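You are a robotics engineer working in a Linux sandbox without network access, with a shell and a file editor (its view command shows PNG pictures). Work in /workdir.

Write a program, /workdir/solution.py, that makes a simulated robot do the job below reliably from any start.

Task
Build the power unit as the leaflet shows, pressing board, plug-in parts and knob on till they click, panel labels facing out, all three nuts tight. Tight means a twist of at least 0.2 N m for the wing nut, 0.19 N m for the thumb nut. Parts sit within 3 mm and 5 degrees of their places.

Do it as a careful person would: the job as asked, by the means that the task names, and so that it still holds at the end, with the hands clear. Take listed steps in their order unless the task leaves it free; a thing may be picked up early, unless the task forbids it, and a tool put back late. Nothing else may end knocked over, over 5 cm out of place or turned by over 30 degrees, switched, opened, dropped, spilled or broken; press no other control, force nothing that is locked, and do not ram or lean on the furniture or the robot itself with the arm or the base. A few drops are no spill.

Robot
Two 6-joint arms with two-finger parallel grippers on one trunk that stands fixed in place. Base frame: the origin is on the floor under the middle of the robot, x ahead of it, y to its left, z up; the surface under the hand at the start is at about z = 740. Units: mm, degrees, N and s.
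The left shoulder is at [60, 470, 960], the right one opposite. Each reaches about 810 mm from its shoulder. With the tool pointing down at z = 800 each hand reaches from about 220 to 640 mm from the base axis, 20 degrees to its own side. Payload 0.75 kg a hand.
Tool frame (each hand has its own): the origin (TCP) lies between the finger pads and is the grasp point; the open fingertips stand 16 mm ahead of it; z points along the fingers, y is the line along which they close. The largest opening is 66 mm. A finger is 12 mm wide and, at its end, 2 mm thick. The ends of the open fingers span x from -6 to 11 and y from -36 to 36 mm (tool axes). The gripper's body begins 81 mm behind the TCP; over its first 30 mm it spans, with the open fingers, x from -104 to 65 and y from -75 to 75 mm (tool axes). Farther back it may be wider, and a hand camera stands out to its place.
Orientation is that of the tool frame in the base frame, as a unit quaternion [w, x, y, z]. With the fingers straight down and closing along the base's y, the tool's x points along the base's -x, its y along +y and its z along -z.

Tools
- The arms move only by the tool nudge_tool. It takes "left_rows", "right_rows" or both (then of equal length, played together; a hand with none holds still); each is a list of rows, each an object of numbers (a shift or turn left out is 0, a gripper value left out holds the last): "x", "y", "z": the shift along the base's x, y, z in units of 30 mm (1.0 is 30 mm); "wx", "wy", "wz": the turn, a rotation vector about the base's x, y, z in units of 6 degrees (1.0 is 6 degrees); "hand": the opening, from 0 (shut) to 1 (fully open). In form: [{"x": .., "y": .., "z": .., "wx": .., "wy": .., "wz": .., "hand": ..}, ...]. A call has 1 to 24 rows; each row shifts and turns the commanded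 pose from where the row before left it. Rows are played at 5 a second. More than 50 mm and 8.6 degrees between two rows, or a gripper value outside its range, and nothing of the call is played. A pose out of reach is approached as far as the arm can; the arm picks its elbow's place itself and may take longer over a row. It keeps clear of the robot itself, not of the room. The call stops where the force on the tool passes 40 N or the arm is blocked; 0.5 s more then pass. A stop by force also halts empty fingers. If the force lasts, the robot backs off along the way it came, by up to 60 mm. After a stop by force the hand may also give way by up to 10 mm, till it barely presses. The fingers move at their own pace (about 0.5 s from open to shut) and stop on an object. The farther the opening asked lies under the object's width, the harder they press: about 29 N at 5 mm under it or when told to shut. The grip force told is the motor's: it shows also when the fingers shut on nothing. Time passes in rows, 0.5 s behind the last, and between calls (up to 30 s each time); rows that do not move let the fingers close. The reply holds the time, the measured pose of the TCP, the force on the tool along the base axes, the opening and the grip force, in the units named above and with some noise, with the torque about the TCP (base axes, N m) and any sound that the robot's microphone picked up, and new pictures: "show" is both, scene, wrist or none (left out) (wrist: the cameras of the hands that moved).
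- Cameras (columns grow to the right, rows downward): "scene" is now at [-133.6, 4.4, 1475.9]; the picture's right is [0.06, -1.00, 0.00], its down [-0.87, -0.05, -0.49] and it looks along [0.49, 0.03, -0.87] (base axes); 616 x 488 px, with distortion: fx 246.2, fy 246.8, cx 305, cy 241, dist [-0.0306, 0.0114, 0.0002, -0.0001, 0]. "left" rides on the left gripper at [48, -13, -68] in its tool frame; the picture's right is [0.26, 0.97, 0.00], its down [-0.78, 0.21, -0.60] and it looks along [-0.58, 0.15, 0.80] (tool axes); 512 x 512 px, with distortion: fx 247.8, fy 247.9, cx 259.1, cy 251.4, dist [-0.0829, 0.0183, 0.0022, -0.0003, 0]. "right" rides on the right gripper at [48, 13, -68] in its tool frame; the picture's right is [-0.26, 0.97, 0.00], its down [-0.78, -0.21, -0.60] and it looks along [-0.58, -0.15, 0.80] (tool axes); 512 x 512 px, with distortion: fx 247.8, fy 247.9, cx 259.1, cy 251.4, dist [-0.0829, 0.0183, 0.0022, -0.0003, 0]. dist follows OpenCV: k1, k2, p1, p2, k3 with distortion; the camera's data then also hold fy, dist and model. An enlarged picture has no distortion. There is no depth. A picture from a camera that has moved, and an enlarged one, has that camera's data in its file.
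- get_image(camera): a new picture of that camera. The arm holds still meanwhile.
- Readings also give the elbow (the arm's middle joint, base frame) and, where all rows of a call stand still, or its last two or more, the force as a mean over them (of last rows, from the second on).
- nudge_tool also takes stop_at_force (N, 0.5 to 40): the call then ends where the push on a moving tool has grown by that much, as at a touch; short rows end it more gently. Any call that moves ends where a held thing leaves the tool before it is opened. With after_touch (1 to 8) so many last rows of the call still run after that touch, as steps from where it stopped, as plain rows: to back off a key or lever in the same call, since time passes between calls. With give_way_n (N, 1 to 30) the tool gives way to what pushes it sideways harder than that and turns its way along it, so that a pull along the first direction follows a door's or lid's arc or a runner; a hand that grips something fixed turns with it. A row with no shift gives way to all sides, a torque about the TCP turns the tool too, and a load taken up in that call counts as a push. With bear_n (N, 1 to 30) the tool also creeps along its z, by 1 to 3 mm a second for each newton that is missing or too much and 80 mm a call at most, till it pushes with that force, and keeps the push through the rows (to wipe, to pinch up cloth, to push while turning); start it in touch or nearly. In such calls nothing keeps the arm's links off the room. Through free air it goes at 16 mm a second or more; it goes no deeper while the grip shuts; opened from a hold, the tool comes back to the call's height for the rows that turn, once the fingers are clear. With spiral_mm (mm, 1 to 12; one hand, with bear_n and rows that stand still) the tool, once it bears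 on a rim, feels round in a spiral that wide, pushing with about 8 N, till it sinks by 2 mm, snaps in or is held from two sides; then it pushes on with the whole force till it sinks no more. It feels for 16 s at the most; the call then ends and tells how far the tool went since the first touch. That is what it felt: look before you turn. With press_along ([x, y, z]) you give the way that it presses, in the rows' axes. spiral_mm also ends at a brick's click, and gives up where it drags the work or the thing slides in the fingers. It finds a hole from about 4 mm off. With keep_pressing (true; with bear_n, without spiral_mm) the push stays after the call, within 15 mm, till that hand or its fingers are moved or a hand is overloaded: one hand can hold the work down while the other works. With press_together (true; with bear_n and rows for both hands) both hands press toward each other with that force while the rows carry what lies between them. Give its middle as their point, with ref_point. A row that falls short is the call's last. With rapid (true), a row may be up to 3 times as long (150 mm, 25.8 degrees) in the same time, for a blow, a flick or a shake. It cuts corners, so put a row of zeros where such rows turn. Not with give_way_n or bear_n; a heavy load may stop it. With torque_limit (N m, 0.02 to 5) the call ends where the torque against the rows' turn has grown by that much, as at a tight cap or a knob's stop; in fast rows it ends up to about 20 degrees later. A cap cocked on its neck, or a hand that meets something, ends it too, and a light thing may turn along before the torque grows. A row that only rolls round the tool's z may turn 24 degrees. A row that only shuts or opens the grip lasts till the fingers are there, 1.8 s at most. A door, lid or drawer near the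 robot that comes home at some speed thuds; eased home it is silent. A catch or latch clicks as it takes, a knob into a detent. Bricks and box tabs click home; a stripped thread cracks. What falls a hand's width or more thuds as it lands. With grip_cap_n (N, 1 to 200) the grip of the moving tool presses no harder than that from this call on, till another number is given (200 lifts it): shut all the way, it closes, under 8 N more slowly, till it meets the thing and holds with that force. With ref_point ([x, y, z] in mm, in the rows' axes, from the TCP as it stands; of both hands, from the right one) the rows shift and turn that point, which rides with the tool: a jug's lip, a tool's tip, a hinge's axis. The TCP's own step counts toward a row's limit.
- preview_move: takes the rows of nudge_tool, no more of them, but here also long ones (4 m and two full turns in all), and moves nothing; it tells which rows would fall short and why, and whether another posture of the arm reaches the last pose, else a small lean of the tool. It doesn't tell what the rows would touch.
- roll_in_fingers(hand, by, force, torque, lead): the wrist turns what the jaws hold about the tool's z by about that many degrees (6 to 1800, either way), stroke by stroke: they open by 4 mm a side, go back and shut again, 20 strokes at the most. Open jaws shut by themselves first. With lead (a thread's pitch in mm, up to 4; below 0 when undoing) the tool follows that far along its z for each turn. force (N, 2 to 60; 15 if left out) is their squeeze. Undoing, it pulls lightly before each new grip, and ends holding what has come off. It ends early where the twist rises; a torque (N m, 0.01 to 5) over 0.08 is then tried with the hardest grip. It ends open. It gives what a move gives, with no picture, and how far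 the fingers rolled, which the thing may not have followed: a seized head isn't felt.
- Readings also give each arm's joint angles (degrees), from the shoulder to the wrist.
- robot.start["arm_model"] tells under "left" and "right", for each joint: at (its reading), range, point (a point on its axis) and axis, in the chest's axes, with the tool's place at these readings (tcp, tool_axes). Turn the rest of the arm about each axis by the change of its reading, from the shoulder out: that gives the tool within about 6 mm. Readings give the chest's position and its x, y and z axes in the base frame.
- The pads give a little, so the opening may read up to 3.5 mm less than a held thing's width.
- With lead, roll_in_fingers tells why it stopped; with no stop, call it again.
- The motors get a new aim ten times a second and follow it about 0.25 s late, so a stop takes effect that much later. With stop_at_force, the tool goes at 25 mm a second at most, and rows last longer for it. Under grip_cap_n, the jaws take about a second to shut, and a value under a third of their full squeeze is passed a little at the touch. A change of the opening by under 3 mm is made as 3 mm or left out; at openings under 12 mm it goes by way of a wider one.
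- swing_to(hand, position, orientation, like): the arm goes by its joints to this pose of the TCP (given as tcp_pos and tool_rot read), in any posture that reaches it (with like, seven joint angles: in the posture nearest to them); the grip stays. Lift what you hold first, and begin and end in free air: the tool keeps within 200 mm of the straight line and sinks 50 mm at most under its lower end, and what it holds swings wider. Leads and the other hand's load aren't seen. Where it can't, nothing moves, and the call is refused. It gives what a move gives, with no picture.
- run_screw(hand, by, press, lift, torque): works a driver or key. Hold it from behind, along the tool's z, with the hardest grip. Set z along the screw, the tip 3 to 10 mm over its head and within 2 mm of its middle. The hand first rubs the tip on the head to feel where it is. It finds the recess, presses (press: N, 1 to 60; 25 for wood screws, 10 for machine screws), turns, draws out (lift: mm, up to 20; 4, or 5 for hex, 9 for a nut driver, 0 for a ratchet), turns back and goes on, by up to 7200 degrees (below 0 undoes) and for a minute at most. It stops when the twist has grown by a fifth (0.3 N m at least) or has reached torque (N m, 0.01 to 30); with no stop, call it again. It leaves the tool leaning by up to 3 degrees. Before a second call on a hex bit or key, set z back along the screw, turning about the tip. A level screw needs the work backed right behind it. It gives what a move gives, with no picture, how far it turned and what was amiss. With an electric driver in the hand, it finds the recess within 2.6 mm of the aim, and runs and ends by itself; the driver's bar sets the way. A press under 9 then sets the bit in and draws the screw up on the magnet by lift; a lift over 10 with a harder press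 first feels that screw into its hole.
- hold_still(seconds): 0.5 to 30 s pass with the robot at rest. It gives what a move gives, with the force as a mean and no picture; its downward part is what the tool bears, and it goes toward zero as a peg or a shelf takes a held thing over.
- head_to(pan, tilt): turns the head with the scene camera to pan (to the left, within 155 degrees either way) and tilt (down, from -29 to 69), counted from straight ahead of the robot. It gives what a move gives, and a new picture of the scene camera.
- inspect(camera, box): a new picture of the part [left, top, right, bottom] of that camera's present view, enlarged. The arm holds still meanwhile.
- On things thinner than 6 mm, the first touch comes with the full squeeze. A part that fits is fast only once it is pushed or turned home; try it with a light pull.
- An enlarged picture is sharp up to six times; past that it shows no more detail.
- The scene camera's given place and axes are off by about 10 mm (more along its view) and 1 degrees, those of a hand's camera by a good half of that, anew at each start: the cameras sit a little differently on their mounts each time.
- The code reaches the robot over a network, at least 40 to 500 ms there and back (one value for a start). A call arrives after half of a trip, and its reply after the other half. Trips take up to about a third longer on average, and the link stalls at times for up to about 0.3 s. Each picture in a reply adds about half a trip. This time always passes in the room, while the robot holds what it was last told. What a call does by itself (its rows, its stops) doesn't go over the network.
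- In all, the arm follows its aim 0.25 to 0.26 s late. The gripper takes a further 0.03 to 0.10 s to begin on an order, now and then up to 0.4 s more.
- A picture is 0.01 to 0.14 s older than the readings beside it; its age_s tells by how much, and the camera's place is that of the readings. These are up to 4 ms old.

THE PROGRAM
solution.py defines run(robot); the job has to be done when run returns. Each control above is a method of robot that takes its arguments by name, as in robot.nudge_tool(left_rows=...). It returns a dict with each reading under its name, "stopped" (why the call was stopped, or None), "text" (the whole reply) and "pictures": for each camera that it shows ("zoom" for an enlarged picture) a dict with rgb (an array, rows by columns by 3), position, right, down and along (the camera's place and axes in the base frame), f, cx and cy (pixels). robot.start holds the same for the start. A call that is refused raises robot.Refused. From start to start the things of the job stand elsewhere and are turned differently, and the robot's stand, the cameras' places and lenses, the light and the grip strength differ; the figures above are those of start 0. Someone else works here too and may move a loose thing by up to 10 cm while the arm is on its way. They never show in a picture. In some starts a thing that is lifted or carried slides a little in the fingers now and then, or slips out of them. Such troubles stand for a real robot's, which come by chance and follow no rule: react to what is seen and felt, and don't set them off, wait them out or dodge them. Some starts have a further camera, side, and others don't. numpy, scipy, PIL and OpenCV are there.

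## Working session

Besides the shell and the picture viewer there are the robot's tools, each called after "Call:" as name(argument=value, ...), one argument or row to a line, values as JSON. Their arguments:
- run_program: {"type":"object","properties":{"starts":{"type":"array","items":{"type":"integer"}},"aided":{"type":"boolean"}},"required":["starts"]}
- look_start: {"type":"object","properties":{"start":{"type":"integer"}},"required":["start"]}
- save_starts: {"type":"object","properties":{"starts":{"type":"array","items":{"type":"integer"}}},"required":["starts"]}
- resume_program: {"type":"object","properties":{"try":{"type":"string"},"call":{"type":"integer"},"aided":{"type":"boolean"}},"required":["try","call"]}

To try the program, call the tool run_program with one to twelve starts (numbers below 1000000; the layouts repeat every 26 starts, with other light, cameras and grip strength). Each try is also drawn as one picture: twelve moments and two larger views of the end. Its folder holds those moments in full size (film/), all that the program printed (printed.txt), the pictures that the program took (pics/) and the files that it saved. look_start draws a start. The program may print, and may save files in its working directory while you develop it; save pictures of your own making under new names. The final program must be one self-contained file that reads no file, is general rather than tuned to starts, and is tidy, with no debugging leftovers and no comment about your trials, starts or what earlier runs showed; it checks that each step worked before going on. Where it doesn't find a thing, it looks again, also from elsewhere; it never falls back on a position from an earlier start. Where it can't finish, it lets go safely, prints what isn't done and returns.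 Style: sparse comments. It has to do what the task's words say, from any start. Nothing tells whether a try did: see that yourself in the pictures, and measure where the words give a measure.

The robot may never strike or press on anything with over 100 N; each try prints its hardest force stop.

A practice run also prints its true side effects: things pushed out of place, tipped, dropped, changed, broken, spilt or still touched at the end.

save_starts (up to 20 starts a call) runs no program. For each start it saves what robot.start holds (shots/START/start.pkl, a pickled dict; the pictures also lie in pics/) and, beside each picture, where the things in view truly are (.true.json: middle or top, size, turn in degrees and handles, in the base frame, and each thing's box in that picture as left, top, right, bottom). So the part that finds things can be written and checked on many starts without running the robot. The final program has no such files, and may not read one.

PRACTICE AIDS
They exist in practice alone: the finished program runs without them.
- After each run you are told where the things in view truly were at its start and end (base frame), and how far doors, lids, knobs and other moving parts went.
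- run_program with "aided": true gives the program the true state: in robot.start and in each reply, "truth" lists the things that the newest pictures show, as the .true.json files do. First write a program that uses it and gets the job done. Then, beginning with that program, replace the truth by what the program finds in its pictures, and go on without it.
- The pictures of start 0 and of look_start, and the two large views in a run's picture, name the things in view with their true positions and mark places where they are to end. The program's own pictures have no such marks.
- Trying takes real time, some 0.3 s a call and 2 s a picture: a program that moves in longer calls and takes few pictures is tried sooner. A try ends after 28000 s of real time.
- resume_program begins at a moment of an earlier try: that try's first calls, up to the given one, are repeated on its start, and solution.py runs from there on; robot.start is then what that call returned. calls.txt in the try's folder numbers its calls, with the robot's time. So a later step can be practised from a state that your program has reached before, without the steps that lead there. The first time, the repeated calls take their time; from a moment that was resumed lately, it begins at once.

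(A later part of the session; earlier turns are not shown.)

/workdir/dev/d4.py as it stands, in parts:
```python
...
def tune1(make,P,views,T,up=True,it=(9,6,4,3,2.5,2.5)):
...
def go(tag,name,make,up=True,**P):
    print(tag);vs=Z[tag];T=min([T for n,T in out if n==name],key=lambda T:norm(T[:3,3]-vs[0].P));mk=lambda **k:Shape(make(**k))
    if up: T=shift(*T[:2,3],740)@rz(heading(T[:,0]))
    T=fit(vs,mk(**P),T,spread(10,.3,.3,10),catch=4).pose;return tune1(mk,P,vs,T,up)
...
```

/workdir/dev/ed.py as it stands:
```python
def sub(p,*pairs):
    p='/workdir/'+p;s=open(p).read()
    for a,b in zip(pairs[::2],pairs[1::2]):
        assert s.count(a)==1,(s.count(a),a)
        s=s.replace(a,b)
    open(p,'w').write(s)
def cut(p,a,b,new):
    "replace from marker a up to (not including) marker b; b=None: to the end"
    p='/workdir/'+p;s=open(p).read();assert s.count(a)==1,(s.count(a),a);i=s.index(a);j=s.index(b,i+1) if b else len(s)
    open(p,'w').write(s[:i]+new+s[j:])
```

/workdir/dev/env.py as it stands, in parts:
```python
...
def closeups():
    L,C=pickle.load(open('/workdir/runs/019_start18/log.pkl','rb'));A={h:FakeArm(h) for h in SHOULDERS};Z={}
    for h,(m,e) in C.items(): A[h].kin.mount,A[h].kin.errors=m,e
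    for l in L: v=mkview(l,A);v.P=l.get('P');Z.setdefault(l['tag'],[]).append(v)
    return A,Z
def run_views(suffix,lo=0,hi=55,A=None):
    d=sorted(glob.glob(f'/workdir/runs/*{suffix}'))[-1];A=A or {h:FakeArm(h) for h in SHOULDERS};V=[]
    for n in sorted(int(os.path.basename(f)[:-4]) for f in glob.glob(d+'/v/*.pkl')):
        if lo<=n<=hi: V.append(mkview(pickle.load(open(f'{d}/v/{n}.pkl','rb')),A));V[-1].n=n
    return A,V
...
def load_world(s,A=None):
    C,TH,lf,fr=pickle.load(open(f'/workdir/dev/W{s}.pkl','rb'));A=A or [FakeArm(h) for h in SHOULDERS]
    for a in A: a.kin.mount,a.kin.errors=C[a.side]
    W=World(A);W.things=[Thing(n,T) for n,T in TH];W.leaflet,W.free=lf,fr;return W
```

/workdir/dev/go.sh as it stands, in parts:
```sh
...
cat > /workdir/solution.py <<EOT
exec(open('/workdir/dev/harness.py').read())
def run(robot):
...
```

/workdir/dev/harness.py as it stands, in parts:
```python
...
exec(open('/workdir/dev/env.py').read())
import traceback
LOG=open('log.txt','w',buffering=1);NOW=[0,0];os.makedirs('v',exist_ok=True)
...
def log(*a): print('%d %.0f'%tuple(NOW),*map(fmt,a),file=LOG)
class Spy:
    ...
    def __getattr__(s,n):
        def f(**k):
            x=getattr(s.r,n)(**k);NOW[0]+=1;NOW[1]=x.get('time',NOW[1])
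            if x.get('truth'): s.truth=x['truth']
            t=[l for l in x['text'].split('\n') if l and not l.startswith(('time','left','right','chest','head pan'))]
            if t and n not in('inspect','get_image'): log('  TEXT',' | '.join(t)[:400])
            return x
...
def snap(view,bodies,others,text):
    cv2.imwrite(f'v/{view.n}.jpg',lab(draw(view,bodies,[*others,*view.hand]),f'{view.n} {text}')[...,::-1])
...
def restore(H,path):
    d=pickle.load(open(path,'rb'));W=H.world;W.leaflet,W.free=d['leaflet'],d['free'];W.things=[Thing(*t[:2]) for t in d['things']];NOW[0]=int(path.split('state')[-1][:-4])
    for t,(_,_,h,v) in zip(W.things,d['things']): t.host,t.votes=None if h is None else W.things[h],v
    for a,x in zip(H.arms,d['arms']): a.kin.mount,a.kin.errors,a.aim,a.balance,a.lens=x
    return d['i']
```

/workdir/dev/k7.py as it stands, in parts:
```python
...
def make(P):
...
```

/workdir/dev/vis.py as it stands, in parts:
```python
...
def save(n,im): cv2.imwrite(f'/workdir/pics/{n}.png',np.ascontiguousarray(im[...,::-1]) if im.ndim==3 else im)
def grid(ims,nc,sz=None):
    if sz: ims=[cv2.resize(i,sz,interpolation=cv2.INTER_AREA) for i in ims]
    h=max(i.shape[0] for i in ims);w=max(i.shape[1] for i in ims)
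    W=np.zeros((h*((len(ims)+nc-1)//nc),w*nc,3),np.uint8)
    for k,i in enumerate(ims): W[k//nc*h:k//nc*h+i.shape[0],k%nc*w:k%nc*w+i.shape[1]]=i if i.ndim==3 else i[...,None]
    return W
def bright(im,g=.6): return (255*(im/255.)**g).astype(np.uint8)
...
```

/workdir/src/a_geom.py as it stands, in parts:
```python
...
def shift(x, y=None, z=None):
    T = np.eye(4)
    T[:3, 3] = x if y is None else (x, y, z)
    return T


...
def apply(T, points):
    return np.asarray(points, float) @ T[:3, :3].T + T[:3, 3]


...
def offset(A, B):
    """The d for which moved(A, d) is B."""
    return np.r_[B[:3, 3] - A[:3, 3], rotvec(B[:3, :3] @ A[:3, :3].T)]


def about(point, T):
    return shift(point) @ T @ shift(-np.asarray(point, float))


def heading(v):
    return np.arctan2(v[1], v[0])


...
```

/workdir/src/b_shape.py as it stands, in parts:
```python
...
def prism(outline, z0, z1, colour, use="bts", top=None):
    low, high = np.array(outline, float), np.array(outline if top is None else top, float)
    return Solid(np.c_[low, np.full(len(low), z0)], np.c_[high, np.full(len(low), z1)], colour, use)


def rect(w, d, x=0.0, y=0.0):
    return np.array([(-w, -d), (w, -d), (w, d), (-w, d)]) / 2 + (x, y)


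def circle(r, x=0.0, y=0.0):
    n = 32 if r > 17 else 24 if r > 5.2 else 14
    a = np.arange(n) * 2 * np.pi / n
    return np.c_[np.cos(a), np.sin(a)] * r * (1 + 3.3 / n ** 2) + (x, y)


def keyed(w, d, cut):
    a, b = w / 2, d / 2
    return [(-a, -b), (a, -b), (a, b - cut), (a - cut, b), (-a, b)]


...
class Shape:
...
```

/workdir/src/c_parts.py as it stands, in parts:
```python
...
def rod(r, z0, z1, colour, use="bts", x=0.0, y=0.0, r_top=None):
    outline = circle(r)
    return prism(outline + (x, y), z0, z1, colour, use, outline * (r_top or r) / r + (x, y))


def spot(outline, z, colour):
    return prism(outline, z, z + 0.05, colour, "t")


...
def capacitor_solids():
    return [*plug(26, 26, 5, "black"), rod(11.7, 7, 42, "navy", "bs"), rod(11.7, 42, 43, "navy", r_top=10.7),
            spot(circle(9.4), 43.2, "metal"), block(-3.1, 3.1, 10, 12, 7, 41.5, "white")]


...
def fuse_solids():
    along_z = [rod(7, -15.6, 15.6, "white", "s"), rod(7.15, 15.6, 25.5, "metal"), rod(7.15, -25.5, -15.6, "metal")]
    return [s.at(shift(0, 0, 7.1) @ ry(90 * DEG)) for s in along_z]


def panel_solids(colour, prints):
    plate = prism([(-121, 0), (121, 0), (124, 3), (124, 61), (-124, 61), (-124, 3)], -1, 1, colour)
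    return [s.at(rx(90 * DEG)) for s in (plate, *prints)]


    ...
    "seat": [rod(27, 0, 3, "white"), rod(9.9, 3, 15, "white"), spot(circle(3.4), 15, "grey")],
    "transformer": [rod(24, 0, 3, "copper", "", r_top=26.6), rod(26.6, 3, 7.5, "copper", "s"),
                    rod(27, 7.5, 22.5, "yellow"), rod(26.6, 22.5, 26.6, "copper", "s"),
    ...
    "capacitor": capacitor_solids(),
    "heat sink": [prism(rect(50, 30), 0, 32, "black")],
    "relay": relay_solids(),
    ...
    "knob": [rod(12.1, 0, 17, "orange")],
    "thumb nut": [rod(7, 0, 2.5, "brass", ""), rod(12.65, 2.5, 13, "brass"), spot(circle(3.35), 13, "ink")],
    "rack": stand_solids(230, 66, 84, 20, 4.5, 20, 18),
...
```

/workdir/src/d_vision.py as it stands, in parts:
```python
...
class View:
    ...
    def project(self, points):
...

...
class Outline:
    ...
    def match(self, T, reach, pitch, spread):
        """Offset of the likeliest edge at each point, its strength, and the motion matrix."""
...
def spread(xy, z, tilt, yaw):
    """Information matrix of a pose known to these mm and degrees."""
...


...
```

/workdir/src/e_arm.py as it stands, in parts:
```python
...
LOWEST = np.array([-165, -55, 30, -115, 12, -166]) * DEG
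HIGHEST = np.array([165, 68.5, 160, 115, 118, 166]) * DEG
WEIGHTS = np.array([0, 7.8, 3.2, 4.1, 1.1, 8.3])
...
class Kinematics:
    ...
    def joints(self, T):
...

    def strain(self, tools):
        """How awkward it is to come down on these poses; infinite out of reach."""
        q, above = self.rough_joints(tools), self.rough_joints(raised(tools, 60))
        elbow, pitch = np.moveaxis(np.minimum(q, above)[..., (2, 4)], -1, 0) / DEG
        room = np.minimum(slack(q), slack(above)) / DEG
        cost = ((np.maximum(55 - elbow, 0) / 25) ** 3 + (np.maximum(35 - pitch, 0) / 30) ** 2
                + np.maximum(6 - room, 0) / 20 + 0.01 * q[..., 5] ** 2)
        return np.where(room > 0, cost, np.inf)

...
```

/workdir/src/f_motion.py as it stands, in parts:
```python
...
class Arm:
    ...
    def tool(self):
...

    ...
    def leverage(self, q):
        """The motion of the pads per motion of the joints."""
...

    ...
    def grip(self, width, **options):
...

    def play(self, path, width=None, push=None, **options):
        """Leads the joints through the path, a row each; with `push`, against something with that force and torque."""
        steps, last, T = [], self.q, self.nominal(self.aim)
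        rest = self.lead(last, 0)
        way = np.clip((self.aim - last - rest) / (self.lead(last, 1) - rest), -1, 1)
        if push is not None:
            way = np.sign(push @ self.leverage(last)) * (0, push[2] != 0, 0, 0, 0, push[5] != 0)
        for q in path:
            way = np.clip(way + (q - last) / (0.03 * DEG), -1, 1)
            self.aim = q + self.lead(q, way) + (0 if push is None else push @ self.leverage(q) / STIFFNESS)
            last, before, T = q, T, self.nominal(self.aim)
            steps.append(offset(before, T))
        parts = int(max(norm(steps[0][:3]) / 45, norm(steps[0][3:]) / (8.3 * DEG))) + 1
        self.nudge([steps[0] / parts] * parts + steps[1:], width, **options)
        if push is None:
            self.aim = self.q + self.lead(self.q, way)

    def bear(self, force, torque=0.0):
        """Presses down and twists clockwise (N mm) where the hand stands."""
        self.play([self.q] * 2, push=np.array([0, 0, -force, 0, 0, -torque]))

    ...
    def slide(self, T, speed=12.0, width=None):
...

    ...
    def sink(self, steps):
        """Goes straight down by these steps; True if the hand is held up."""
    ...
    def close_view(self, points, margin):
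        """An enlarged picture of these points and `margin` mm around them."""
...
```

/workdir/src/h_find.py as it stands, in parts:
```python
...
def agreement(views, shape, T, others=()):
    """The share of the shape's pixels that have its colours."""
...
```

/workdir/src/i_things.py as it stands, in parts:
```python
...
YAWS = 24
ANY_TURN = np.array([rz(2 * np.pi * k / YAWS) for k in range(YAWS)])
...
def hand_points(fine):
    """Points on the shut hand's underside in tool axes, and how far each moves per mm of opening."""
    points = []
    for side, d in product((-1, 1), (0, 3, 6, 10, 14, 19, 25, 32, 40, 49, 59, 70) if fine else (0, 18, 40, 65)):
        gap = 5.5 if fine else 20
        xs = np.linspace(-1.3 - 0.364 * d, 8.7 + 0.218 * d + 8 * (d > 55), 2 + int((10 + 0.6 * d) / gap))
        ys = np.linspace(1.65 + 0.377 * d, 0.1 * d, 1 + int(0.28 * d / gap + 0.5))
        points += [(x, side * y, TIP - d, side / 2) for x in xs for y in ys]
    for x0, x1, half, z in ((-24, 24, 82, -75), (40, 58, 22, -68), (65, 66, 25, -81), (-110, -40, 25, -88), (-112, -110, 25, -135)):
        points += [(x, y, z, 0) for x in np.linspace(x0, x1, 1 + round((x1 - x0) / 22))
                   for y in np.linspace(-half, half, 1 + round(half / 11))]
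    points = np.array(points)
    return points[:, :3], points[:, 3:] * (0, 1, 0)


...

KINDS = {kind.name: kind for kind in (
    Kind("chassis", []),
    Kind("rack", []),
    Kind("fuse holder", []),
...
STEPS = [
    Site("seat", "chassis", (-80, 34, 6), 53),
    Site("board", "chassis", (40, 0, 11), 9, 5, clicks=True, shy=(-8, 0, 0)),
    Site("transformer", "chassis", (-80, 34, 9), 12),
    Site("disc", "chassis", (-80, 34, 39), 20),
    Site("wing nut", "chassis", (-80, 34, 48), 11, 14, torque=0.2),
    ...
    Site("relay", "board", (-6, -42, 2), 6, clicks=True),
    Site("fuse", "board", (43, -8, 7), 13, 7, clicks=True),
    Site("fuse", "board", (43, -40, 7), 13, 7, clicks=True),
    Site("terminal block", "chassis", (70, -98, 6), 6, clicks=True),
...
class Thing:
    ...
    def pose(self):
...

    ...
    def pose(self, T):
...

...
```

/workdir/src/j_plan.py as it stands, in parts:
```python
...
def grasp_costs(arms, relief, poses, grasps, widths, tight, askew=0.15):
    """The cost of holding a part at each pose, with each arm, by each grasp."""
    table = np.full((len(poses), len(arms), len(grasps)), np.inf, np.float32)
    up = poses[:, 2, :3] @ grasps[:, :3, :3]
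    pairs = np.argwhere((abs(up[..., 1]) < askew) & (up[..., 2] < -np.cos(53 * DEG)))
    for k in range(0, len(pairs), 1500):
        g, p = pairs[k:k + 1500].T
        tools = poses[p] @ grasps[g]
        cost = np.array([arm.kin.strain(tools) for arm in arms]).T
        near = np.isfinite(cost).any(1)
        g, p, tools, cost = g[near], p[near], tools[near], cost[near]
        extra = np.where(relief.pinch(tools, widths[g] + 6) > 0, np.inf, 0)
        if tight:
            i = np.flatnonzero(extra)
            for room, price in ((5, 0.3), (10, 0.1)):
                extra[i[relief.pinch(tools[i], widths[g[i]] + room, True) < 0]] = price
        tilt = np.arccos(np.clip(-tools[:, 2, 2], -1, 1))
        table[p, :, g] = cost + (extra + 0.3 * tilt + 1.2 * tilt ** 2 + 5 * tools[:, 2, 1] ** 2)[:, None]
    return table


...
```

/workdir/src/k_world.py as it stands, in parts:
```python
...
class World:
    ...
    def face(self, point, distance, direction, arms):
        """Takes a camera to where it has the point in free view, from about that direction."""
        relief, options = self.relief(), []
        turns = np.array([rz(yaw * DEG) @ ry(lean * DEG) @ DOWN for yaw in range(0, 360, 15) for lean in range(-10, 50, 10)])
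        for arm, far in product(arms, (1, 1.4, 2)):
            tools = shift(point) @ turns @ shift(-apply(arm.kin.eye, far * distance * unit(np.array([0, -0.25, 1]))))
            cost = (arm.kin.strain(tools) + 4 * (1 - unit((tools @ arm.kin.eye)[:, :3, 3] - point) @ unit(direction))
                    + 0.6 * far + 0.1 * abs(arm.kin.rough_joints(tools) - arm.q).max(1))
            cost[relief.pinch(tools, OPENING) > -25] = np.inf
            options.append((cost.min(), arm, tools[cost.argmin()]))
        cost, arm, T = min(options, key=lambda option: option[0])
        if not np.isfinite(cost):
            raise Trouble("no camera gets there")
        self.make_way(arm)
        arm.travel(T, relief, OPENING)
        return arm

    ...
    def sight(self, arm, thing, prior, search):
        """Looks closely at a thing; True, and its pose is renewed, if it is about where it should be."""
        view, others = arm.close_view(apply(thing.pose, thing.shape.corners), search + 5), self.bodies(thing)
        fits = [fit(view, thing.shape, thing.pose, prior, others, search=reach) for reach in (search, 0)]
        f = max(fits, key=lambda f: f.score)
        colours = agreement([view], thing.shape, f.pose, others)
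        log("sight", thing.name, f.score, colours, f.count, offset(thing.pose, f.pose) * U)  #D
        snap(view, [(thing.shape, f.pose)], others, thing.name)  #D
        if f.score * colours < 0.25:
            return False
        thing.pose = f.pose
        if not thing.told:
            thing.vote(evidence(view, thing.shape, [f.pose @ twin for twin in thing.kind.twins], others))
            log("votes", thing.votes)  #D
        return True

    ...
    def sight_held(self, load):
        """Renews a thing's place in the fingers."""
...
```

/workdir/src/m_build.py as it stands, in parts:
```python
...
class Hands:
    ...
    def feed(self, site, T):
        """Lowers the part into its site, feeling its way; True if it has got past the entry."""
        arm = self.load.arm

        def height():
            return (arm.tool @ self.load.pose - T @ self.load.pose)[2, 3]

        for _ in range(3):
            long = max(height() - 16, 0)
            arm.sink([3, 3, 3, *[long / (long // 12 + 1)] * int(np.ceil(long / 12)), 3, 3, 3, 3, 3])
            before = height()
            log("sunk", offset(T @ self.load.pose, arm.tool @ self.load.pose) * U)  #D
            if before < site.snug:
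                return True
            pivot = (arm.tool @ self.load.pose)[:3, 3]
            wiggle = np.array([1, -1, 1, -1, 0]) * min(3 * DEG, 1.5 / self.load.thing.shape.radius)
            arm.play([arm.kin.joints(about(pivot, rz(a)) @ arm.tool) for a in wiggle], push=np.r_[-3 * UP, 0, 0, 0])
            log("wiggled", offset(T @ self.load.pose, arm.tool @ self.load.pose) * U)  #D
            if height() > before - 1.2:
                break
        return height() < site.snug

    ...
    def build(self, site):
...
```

View /workdir/pics/c1.png

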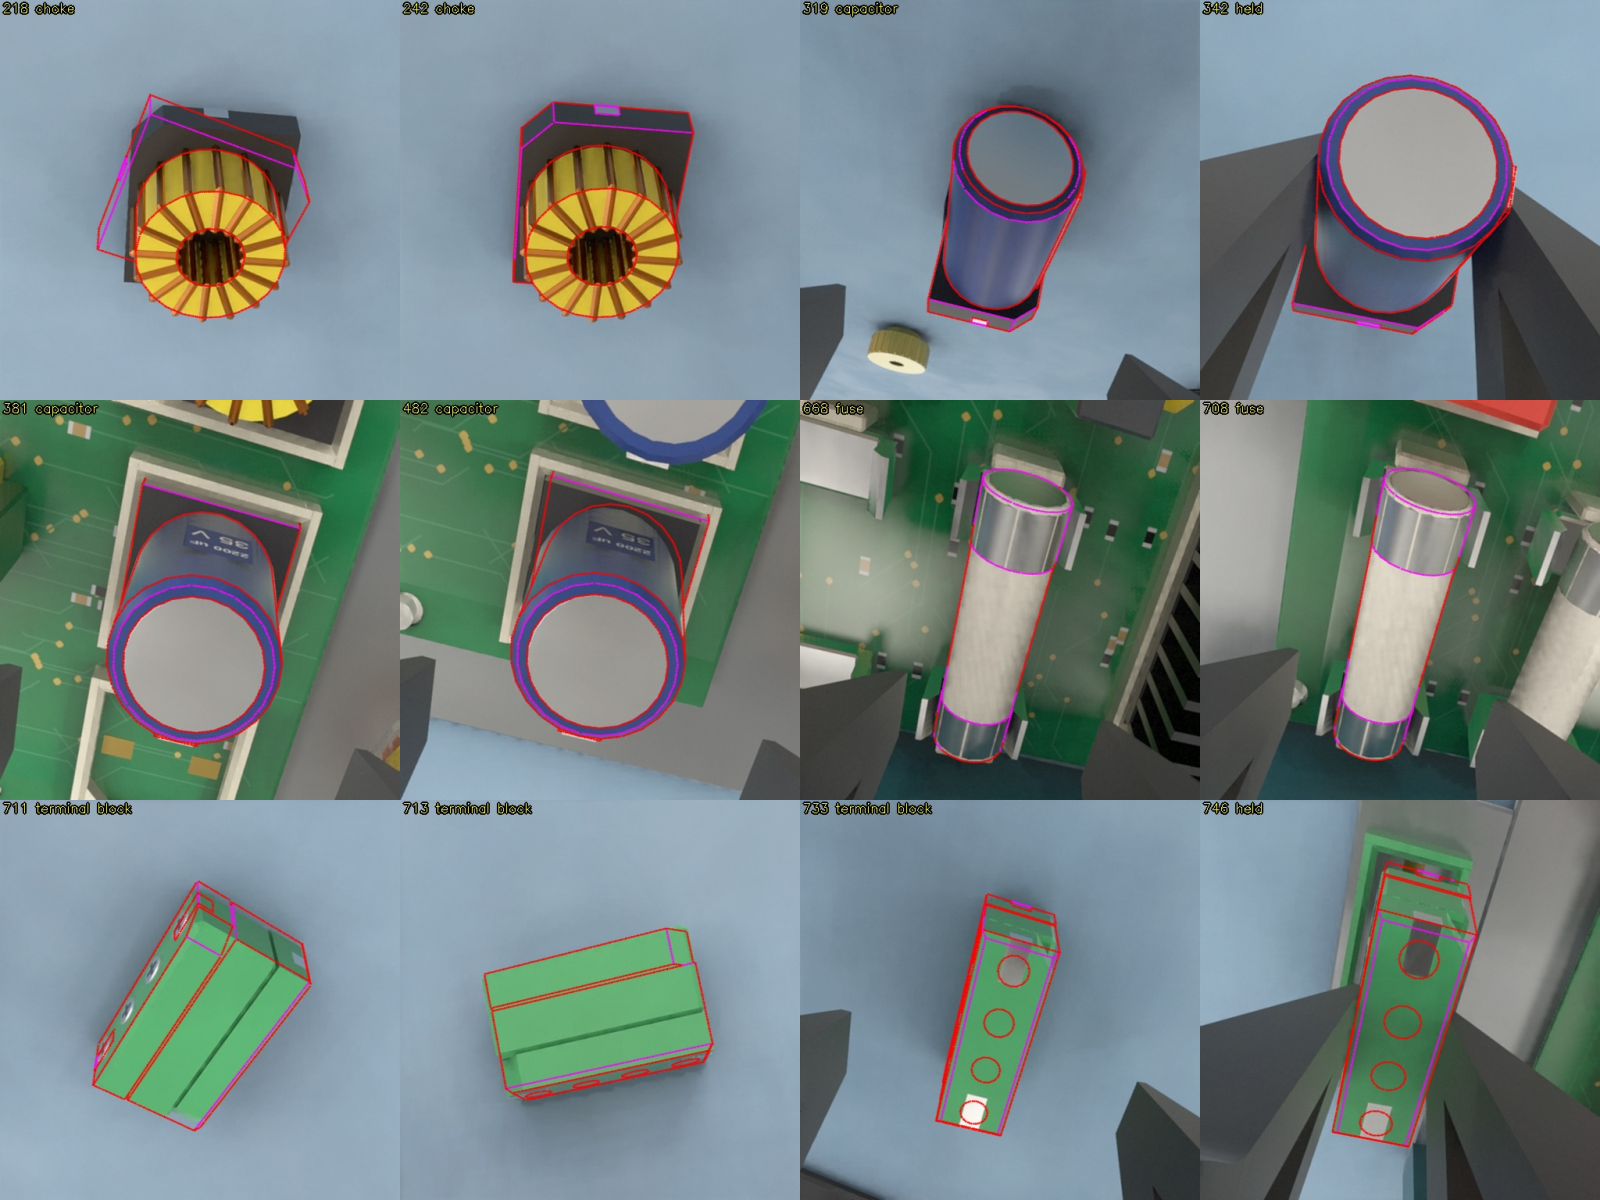

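```bash
cd /workdir && cat > dev/t2.py <<'EOF'
exec(open('/workdir/dev/env.py').read())
A,Z=closeups();W=load_world(18);A2,V=run_views('025_start18',0,9999,{a.side:a for a in W.arms});D={v.n:v for v in V}
print({k:len(v) for k,v in Z.items()})
ims=[v.rgb for v in Z['terminal block'][:3]]+[D[n].rgb for n in(711,162,512,505,625)]+[v.rgb for v in Z['thumb nut'][:2]]+[v.rgb for v in Z['transformer'][:1]]+[D[358].rgb]
save('c1',grid([bright(i,.6) for i in ims],4,(390,390)))
EOF
python dev/t2.py
```

```text
{'survey': 25, 'lid': 4, 'rack': 4, 'rackend': 4, 'seat': 4, 'transformer': 4, 'thumb nut': 4, 'capacitor': 4, 'holder': 4, 'disc': 4, 'knob': 4, 'relay': 4, 'terminal block': 4, 'wing nut': 4, 'thumb nut2': 4, 'choke': 4, 'fan': 4, 'heat sink': 4}
```

View /workdir/pics/c1.png

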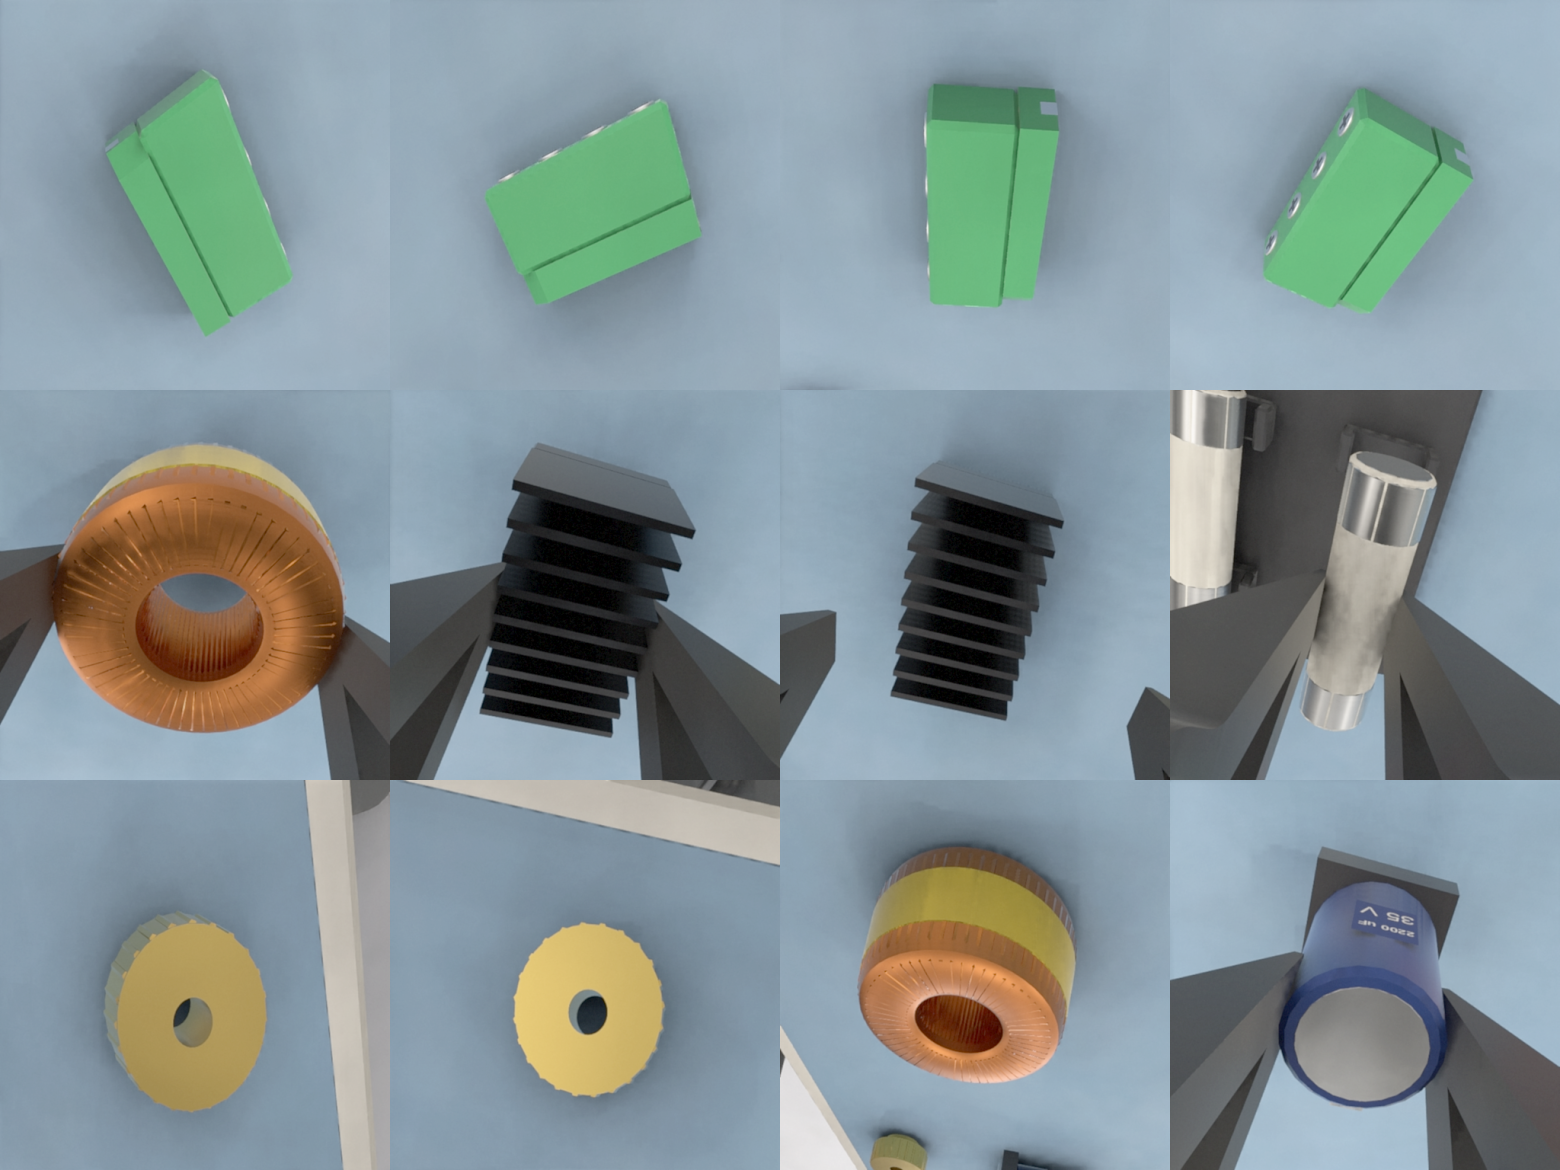

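```bash
cd /workdir && cat > dev/t3.py <<'EOF'
__name__='x';exec(open('/workdir/dev/d4.py').read())
W=load_world(18);out=[(t.name,t.pose) for t in W.things]
go('transformer','transformer',lambda R,R2,a,b,c,h,r,o,ho:[rod(r,0,3,'copper','',r_top=R),rod(R,3,a,'copper','s'),rod(R2,a,b,'yellow'),rod(R,b,c,'copper','s'),rod(R,c,h,'copper','bs',r_top=r),spot(circle(o),h,'black')],R=26.9,R2=27.2,a=7.5,b=22.5,c=27,h=30,r=23,o=11.6,ho=29)
for t in('thumb nut','thumb nut2'): go(t,'thumb nut',lambda r,h,o,b:[rod(r,b,h,'brass'),spot(circle(o),h,'ink')],r=12.2,h=13,o=3.3,b=2.5)
go('heat sink','heat sink',lambda a,b,h,t,z:[prism(rect(a,b),0,z,'black','bs')]+[prism(rect(t,b,x*(a-t)/2),z,h,'black','ts'*int(abs(x))) for x in np.linspace(-1,1,9)],a=50,b=30,h=32,t=1.6,z=6)
W=load_world(18);A2,V=run_views('025_start18',0,9999,{a.side:a for a in W.arms});D={v.n:v for v in V}
def go2(name,ns,T,make,**P):
    print(name);vs=[D[n] for n in ns];mk=lambda **k:Shape(make(**k));T=max((fit(vs,mk(**P),T@rz(a),spread(10,.5,.3,10),search=8,catch=4) for a in np.arange(12)*np.pi/6),key=lambda f:f.score).pose;tune1(mk,P,vs,T)
cap=lambda w,r,h,c,o,b:[prism(keyed(w,w,5),0,b,'black'),rod(r,b,h-c,'navy','bs'),rod(r,h-c,h,'navy',r_top=r-c),spot(circle(o),h+.2,'white')]
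cp=dict(w=26,r=11.7,h=43,c=1,o=9.4,b=7)
go2('cap',[351],shift(289,218,740),cap,**cp);go2('cap',[405],shift(336,135,740),cap,**cp)
fu=lambda r,R,a,L,c:[s.at(shift(0,0,7.1)@ry(90*DEG)@rx(k*np.pi)) for k in(0,1) for s in [rod(r,0,a,'white','s'),rod(R,a,L-c,'metal','bs'),rod(R,L-c,L,'metal','ts',r_top=R-c)]]
fs=[t.pose for t in W.things if t.name=='fuse']
for n in(618,670): go2('fuse',[n],min(fs,key=lambda T:norm(D[n].project(T[:3,3])-256)),fu,r=7,R=7.15,a=15.6,L=25.5,c=.6)
save('c1',grid(ims[::3]+ims[-4:],6))
EOF
python dev/t3.py
```

```text
transformer
  sc [0.72 0.64 0.72 0.69] z -0.27 D [0.16 0.57 0.08 0.37] R=26.15, R2=27.39, a=7.69, b=21.09, c=28.51, h=28.52, r=23.00?, o=11.72, ho=29.00?
thumb nut
  sc [0.75 0.77 0.75 0.8 ] z 0.69 D [0.41 0.09 0.12 0.26] r=12.54, h=12.60?, o=3.32, b=2.23?
thumb nut2
  sc [0.9  0.75 0.73 0.89] z 1.11 D [0.31 0.55 0.13 0.33] r=12.66, h=11.55?, o=3.35, b=7.21?
heat sink
  sc [0.98 0.95 0.94 0.85] z 0.19 D [0.24 0.35 0.59 0.7 ] a=50.10, b=30.07, h=31.62, t=1.57, z=6.00?
cap
  sc [0.75] z 0.76 D [0.] w=25.74, r=11.79, h=42.76, c=0.96, o=9.42, b=7.18
cap
  sc [0.78] z 1.04 D [0.] w=25.78, r=11.81, h=42.76, c=0.96, o=9.41, b=7.14
fuse
  sc [0.63] z 8.2 D [0.] r=7.02, R=6.79, a=15.44, L=25.60, c=0.40
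fuse
  sc [0.71] z 7.47 D [0.] r=7.06, R=7.07, a=15.53, L=25.67, c=0.50
```

```bash
cd /workdir && python - <<'EOF'
exec(open('/workdir/dev/ed.py').read())
cut('src/c_parts.py','    "transformer": [','    "disc"','''    "transformer": [rod(23, 0, 3, "copper", "", r_top=26.3), rod(26.3, 3, 7.7, "copper", "s"), rod(27.3, 7.7, 21.2, "yellow"),
                    rod(26.15, 21.2, 28.5, "copper", "ts"), spot(circle(11.7), 28.5, "black")],
''')
sub('src/c_parts.py','"heat sink": [prism(rect(50, 30), 0, 32, "black")],','''"heat sink": [prism(rect(50, 30), 0, 6, "black", "bs"),
                  *[prism(rect(1.6, 30, 6.05 * k), 6, 31.8, "black", "ts" if abs(k) == 4 else "") for k in range(-4, 5)]],''',
'rod(11.7, 7, 42, "navy", "bs"), rod(11.7, 42, 43, "navy", r_top=10.7)','rod(11.87, 7, 42, "navy", "bs"), rod(11.87, 42, 43, "navy", r_top=10.9)','circle(9.4), 43.2','circle(9.5), 43.2','10, 12, 7, 41.5','10, 12.1, 7, 41.5','rod(12.65, 2.5, 13','rod(12.6, 2.5, 13')
cut('src/c_parts.py','    along_z = [rod(7','\n\ndef panel','''    cap = [rod(7.07, 15.5, 25.1, "metal", "bs"), rod(7.07, 25.1, 25.6, "metal", "ts", r_top=6.6)]
    along_z = [rod(7, -15.5, 15.5, "white", "s"), *cap, *[s.at(rx(np.pi)) for s in cap]]
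    return [s.at(shift(0, 0, 7.1) @ ry(90 * DEG)) for s in along_z]
''')
sub('src/i_things.py','(43, -8, 7), 13, 7,','(43, -8, 7), 11, 4,','(43, -40, 7), 13, 7,','(43, -40, 7), 11, 4,','(-112, -110, 25, -135)):','(-112, -110, 25, -135),\n                            (-30, 30, 30, -140), (-30, 30, 30, -210)):')
sub('src/e_arm.py','68.5, 160,','68.5, 145,','np.maximum(6 - room, 0) / 20 +','np.maximum(6 - room, 0) / 20 + np.maximum(elbow - 120, 0) / 50 +')
sub('src/j_plan.py','-np.cos(53 * DEG)','-np.cos(48 * DEG + askew / 2)')
sub('src/k_world.py','range(-10, 50, 10)','range(-30, 30, 10)')
cut('src/k_world.py','        fits = [fit(view, thing.shape, thing.pose, prior','        if not thing.told:\n            thing.vote','''        f = max((fit(view, thing.shape, thing.pose, prior, others, reach) for reach in (search, 0)), key=lambda f: f.score)
        if thing.shape.radius < 50 and (f.score < 0.6 or not thing.told):
            tries = [fit(view, thing.shape, T, prior, others, 5, count=200) for T in thing.kind.lookalikes(f.pose)]
            for rough in sorted(tries, key=lambda f: -f.score)[:3]:
                other = fit(view, thing.shape, rough.pose, prior, others)
                if other.score > f.score + 0.04:
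                    f, thing.votes = other, 0 * thing.votes
        colours = agreement([view], thing.shape, f.pose, others)
        log("sight", thing.name, f.score, colours, f.count, offset(thing.pose, f.pose) * U)  #D
        snap(view, [(thing.shape, f.pose)], others, thing.name)  #D
        if f.score < 0.42 or f.score * colours < 0.2:
            return False
        thing.pose = f.pose
''')
sub('src/i_things.py','''

KINDS = {''','''
    def lookalikes(self, pose):
        """Other ways in which the part could lie on this spot."""
        middle, floor = apply(pose, self.shape.middle), apply(pose, self.shape.corners)[:, 2].min()
        for rest in self.rests:
            axis = np.argmin(abs(rest[2, :3]))
            first = heading(pose[:, np.argmin(abs(pose[2, :3]))]) - heading(rest[:, axis])
            for T in ANY_TURN[:YAWS // len(self.same) if abs(rest[2, 2]) > 0.9 else YAWS:2]:
                yield shift(*middle[:2], floor) @ T @ rz(first) @ rest


KINDS = {''')
cut('src/m_build.py','            pivot = (arm.tool','            log("wiggled"','''            arm.jiggle(min(2 * DEG, 1.5 / self.load.thing.shape.radius))
''')
sub('src/f_motion.py','''            way = np.sign(push @ self.leverage(last)) * (0, push[2] != 0, 0, 0, 0, push[5] != 0)
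        for q in path:''','''            way = np.sign(push[0] @ self.leverage(last)) * (0, push[0][2] != 0, 0, 0, 0, push[0][5] != 0)
        for i, q in enumerate(path):''','else push @ self','else push[i] @ self','against something with that force and torque','against something, with a force and torque each',
'push=np.array([0, 0, -force, 0, 0, -torque]))','''push=[np.array([0, 0, -force, 0, 0, -torque])] * 2)

    def jiggle(self, twist):
        """Bears down lightly while it leans to all sides in turn, and twists to and fro."""
        pushes = [(1.5 * np.cos(a), 1.5 * np.sin(a), -3, 0, 0, 6000 * twist * np.sin(1.5 * a)) for a in np.arange(12) * 60 * DEG]
        self.play([self.q] * 13, push=np.array([*pushes, (0, 0, -2, 0, 0, 0)]))''')
sub('dev/harness.py',"not l.startswith(('time','left','right','chest','head pan'))","not re.match(r'(time|chest|head pan|(left|right)(_\\w+|_joint angles|_mean force| joints allow.*):)',l)",'import traceback','import traceback,re')
EOF
cat > solution.py <<'EOF'
exec(open('/workdir/dev/harness.py').read())
def tighten(self,site,T):
    load,arm=self.load,self.load.arm;P=(T@load.pose)[:3,3];tot=[0]
    def h(): return (arm.tool@load.pose)[2,3]-P[2]
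    def go(a,F=3,step=8):
        T0=arm.tool;n=int(abs(a)/step+.999);c=(T0@load.pose)[:3,3]
        arm.play([arm.kin.joints(about(c,rz(-a*DEG*k/n))@T0) for k in range(1,n+1)],push=None if F is None else [np.array([0,0,-F,0,0,0])]*n)
        lag=offset(about(c,rz(-a*DEG))@T0,arm.tool)[5]/DEG
        if a>0: tot[0]+=a-lag
        log('turn',a,tot[0],'h',h(),'lag',lag,'Tz',arm.reply['left_wrist_torque'][2],'w',arm.width,(arm.tool@load.pose)[:2,3]-P[:2]);return lag
    log('q5',arm.q[5]/DEG);T0=arm.tool
    for k in range(3):
        go(30);X=arm.tool;arm.bear(-2.5);log('pull',h())
        if arm.tool[2,3]>X[2,3]+1: arm.slide(X,1);arm.sink([2,2])
    go(60);arm.bear(-2.5);log('pull',h());arm.close_view(P[None]+5*UP,25)
    for k in range(30):
        arm.bear(0);X=arm.tool;arm.grip(44);go(-180,None);arm.slide(about((X@load.pose)[:3,3],rz(np.pi))@X);arm.grip(0)
        if k%3==0: self.world.sight_held(load)
        if h()>2.5: go(180);continue
        for j in range(12):
            if go(15)>1.2: break
        else: continue
        break
    for j in range(30):
        X=arm.tool;arm.bear(2,150+25*j);log('twist',150+25*j,offset(X,arm.tool)[5]/DEG,arm.reply['left_wrist_torque'][2],arm.width)
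        if j%5==4: self.world.sight_held(load)
        if arm.heard: break
Hands.tighten=tighten
def run(robot):
  try:
    H=Hands(Spy(robot));restore(H,'/workdir/runs/025_start18/state215.pkl');H.build(STEPS[4])
  except Exception: log(traceback.format_exc())
EOF
sed -n '1p;214,217p' runs/025_start18/calls.txt | cut -c1-100
```

```text
1 2.7 s nudge_tool
214 263.3 s get_image
215 263.7 s inspect
216 267.1 s nudge_tool
217 269.9 s nudge_tool
```

Call:
resume_program(
  try="025_start18",
  call=215,
  aided=true,
)

```text
start 18: the program ran to its end; ended at 582 s after 221 calls; force stops 0; side effects: none; picture: runs/026_start18/film.png
truly, at the start (base frame, mm): unit chassis middle [485.0, 267.0, 781.0], turned -83.0 degrees; white transformer seat middle [249.0, 358.0, 747.0], turned 154.0 degrees; ring transformer middle [286.0, 263.0, 755.0], turned -88.0 degrees; clamp disc middle [205.0, -28.0, 744.0], turned 129.0 degrees; case fan middle [617.0, -126.0, 765.0], turned 140.0 degrees; white front panel middle [490.0, 555.0, 775.0], turned -90.0 degrees; black rear panel middle [530.0, 555.0, 775.0], turned -90.0 degrees; unit lid middle [332.0, 626.0, 753.0], turned 112.0 degrees; main board middle [491.0, 15.0, 752.0], turned -84.0 degrees; blue capacitor middle [303.0, 119.0, 752.0], turned -13.0 degrees; blue capacitor middle [371.0, 19.0, 752.0], turned -64.0 degrees; yellow choke middle [543.0, -244.0, 751.0], turned -172.0 degrees; red relay middle [304.0, -66.0, 751.0], turned -142.0 degrees; black heat sink middle [600.0, 26.0, 756.0], turned -86.0 degrees; white fuse middle [276.0, 25.0, 755.0], turned -90.0 degrees; white fuse middle [312.0, 25.0, 755.0], turned -90.0 degrees
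truly, at the end (base frame, mm): unit chassis middle [485.0, 268.0, 781.0], turned -83.0 degrees; white transformer seat middle [523.0, 353.0, 753.0], turned 126.0 degrees; ring transformer middle [524.0, 353.0, 764.0], turned -125.0 degrees; clamp disc middle [523.0, 352.0, 783.0], turned -144.0 degrees; case fan middle [617.0, -126.0, 765.0], turned 140.0 degrees; white front panel middle [490.0, 555.0, 775.0], turned -90.0 degrees; black rear panel middle [530.0, 555.0, 775.0], turned -90.0 degrees; unit lid middle [332.0, 626.0, 753.0], turned 112.0 degrees; main board middle [504.0, 230.0, 764.0], turned -82.0 degrees; blue capacitor middle [303.0, 119.0, 752.0], turned -13.0 degrees; blue capacitor middle [371.0, 19.0, 752.0], turned -64.0 degrees; yellow choke middle [543.0, -244.0, 751.0], turned -172.0 degrees; red relay middle [304.0, -66.0, 751.0], turned -142.0 degrees; black heat sink middle [600.0, 26.0, 756.0], turned -86.0 degrees; white fuse middle [276.0, 25.0, 755.0], turned -90.0 degrees; white fuse middle [312.0, 25.0, 755.0], turned -90.0 degrees
```

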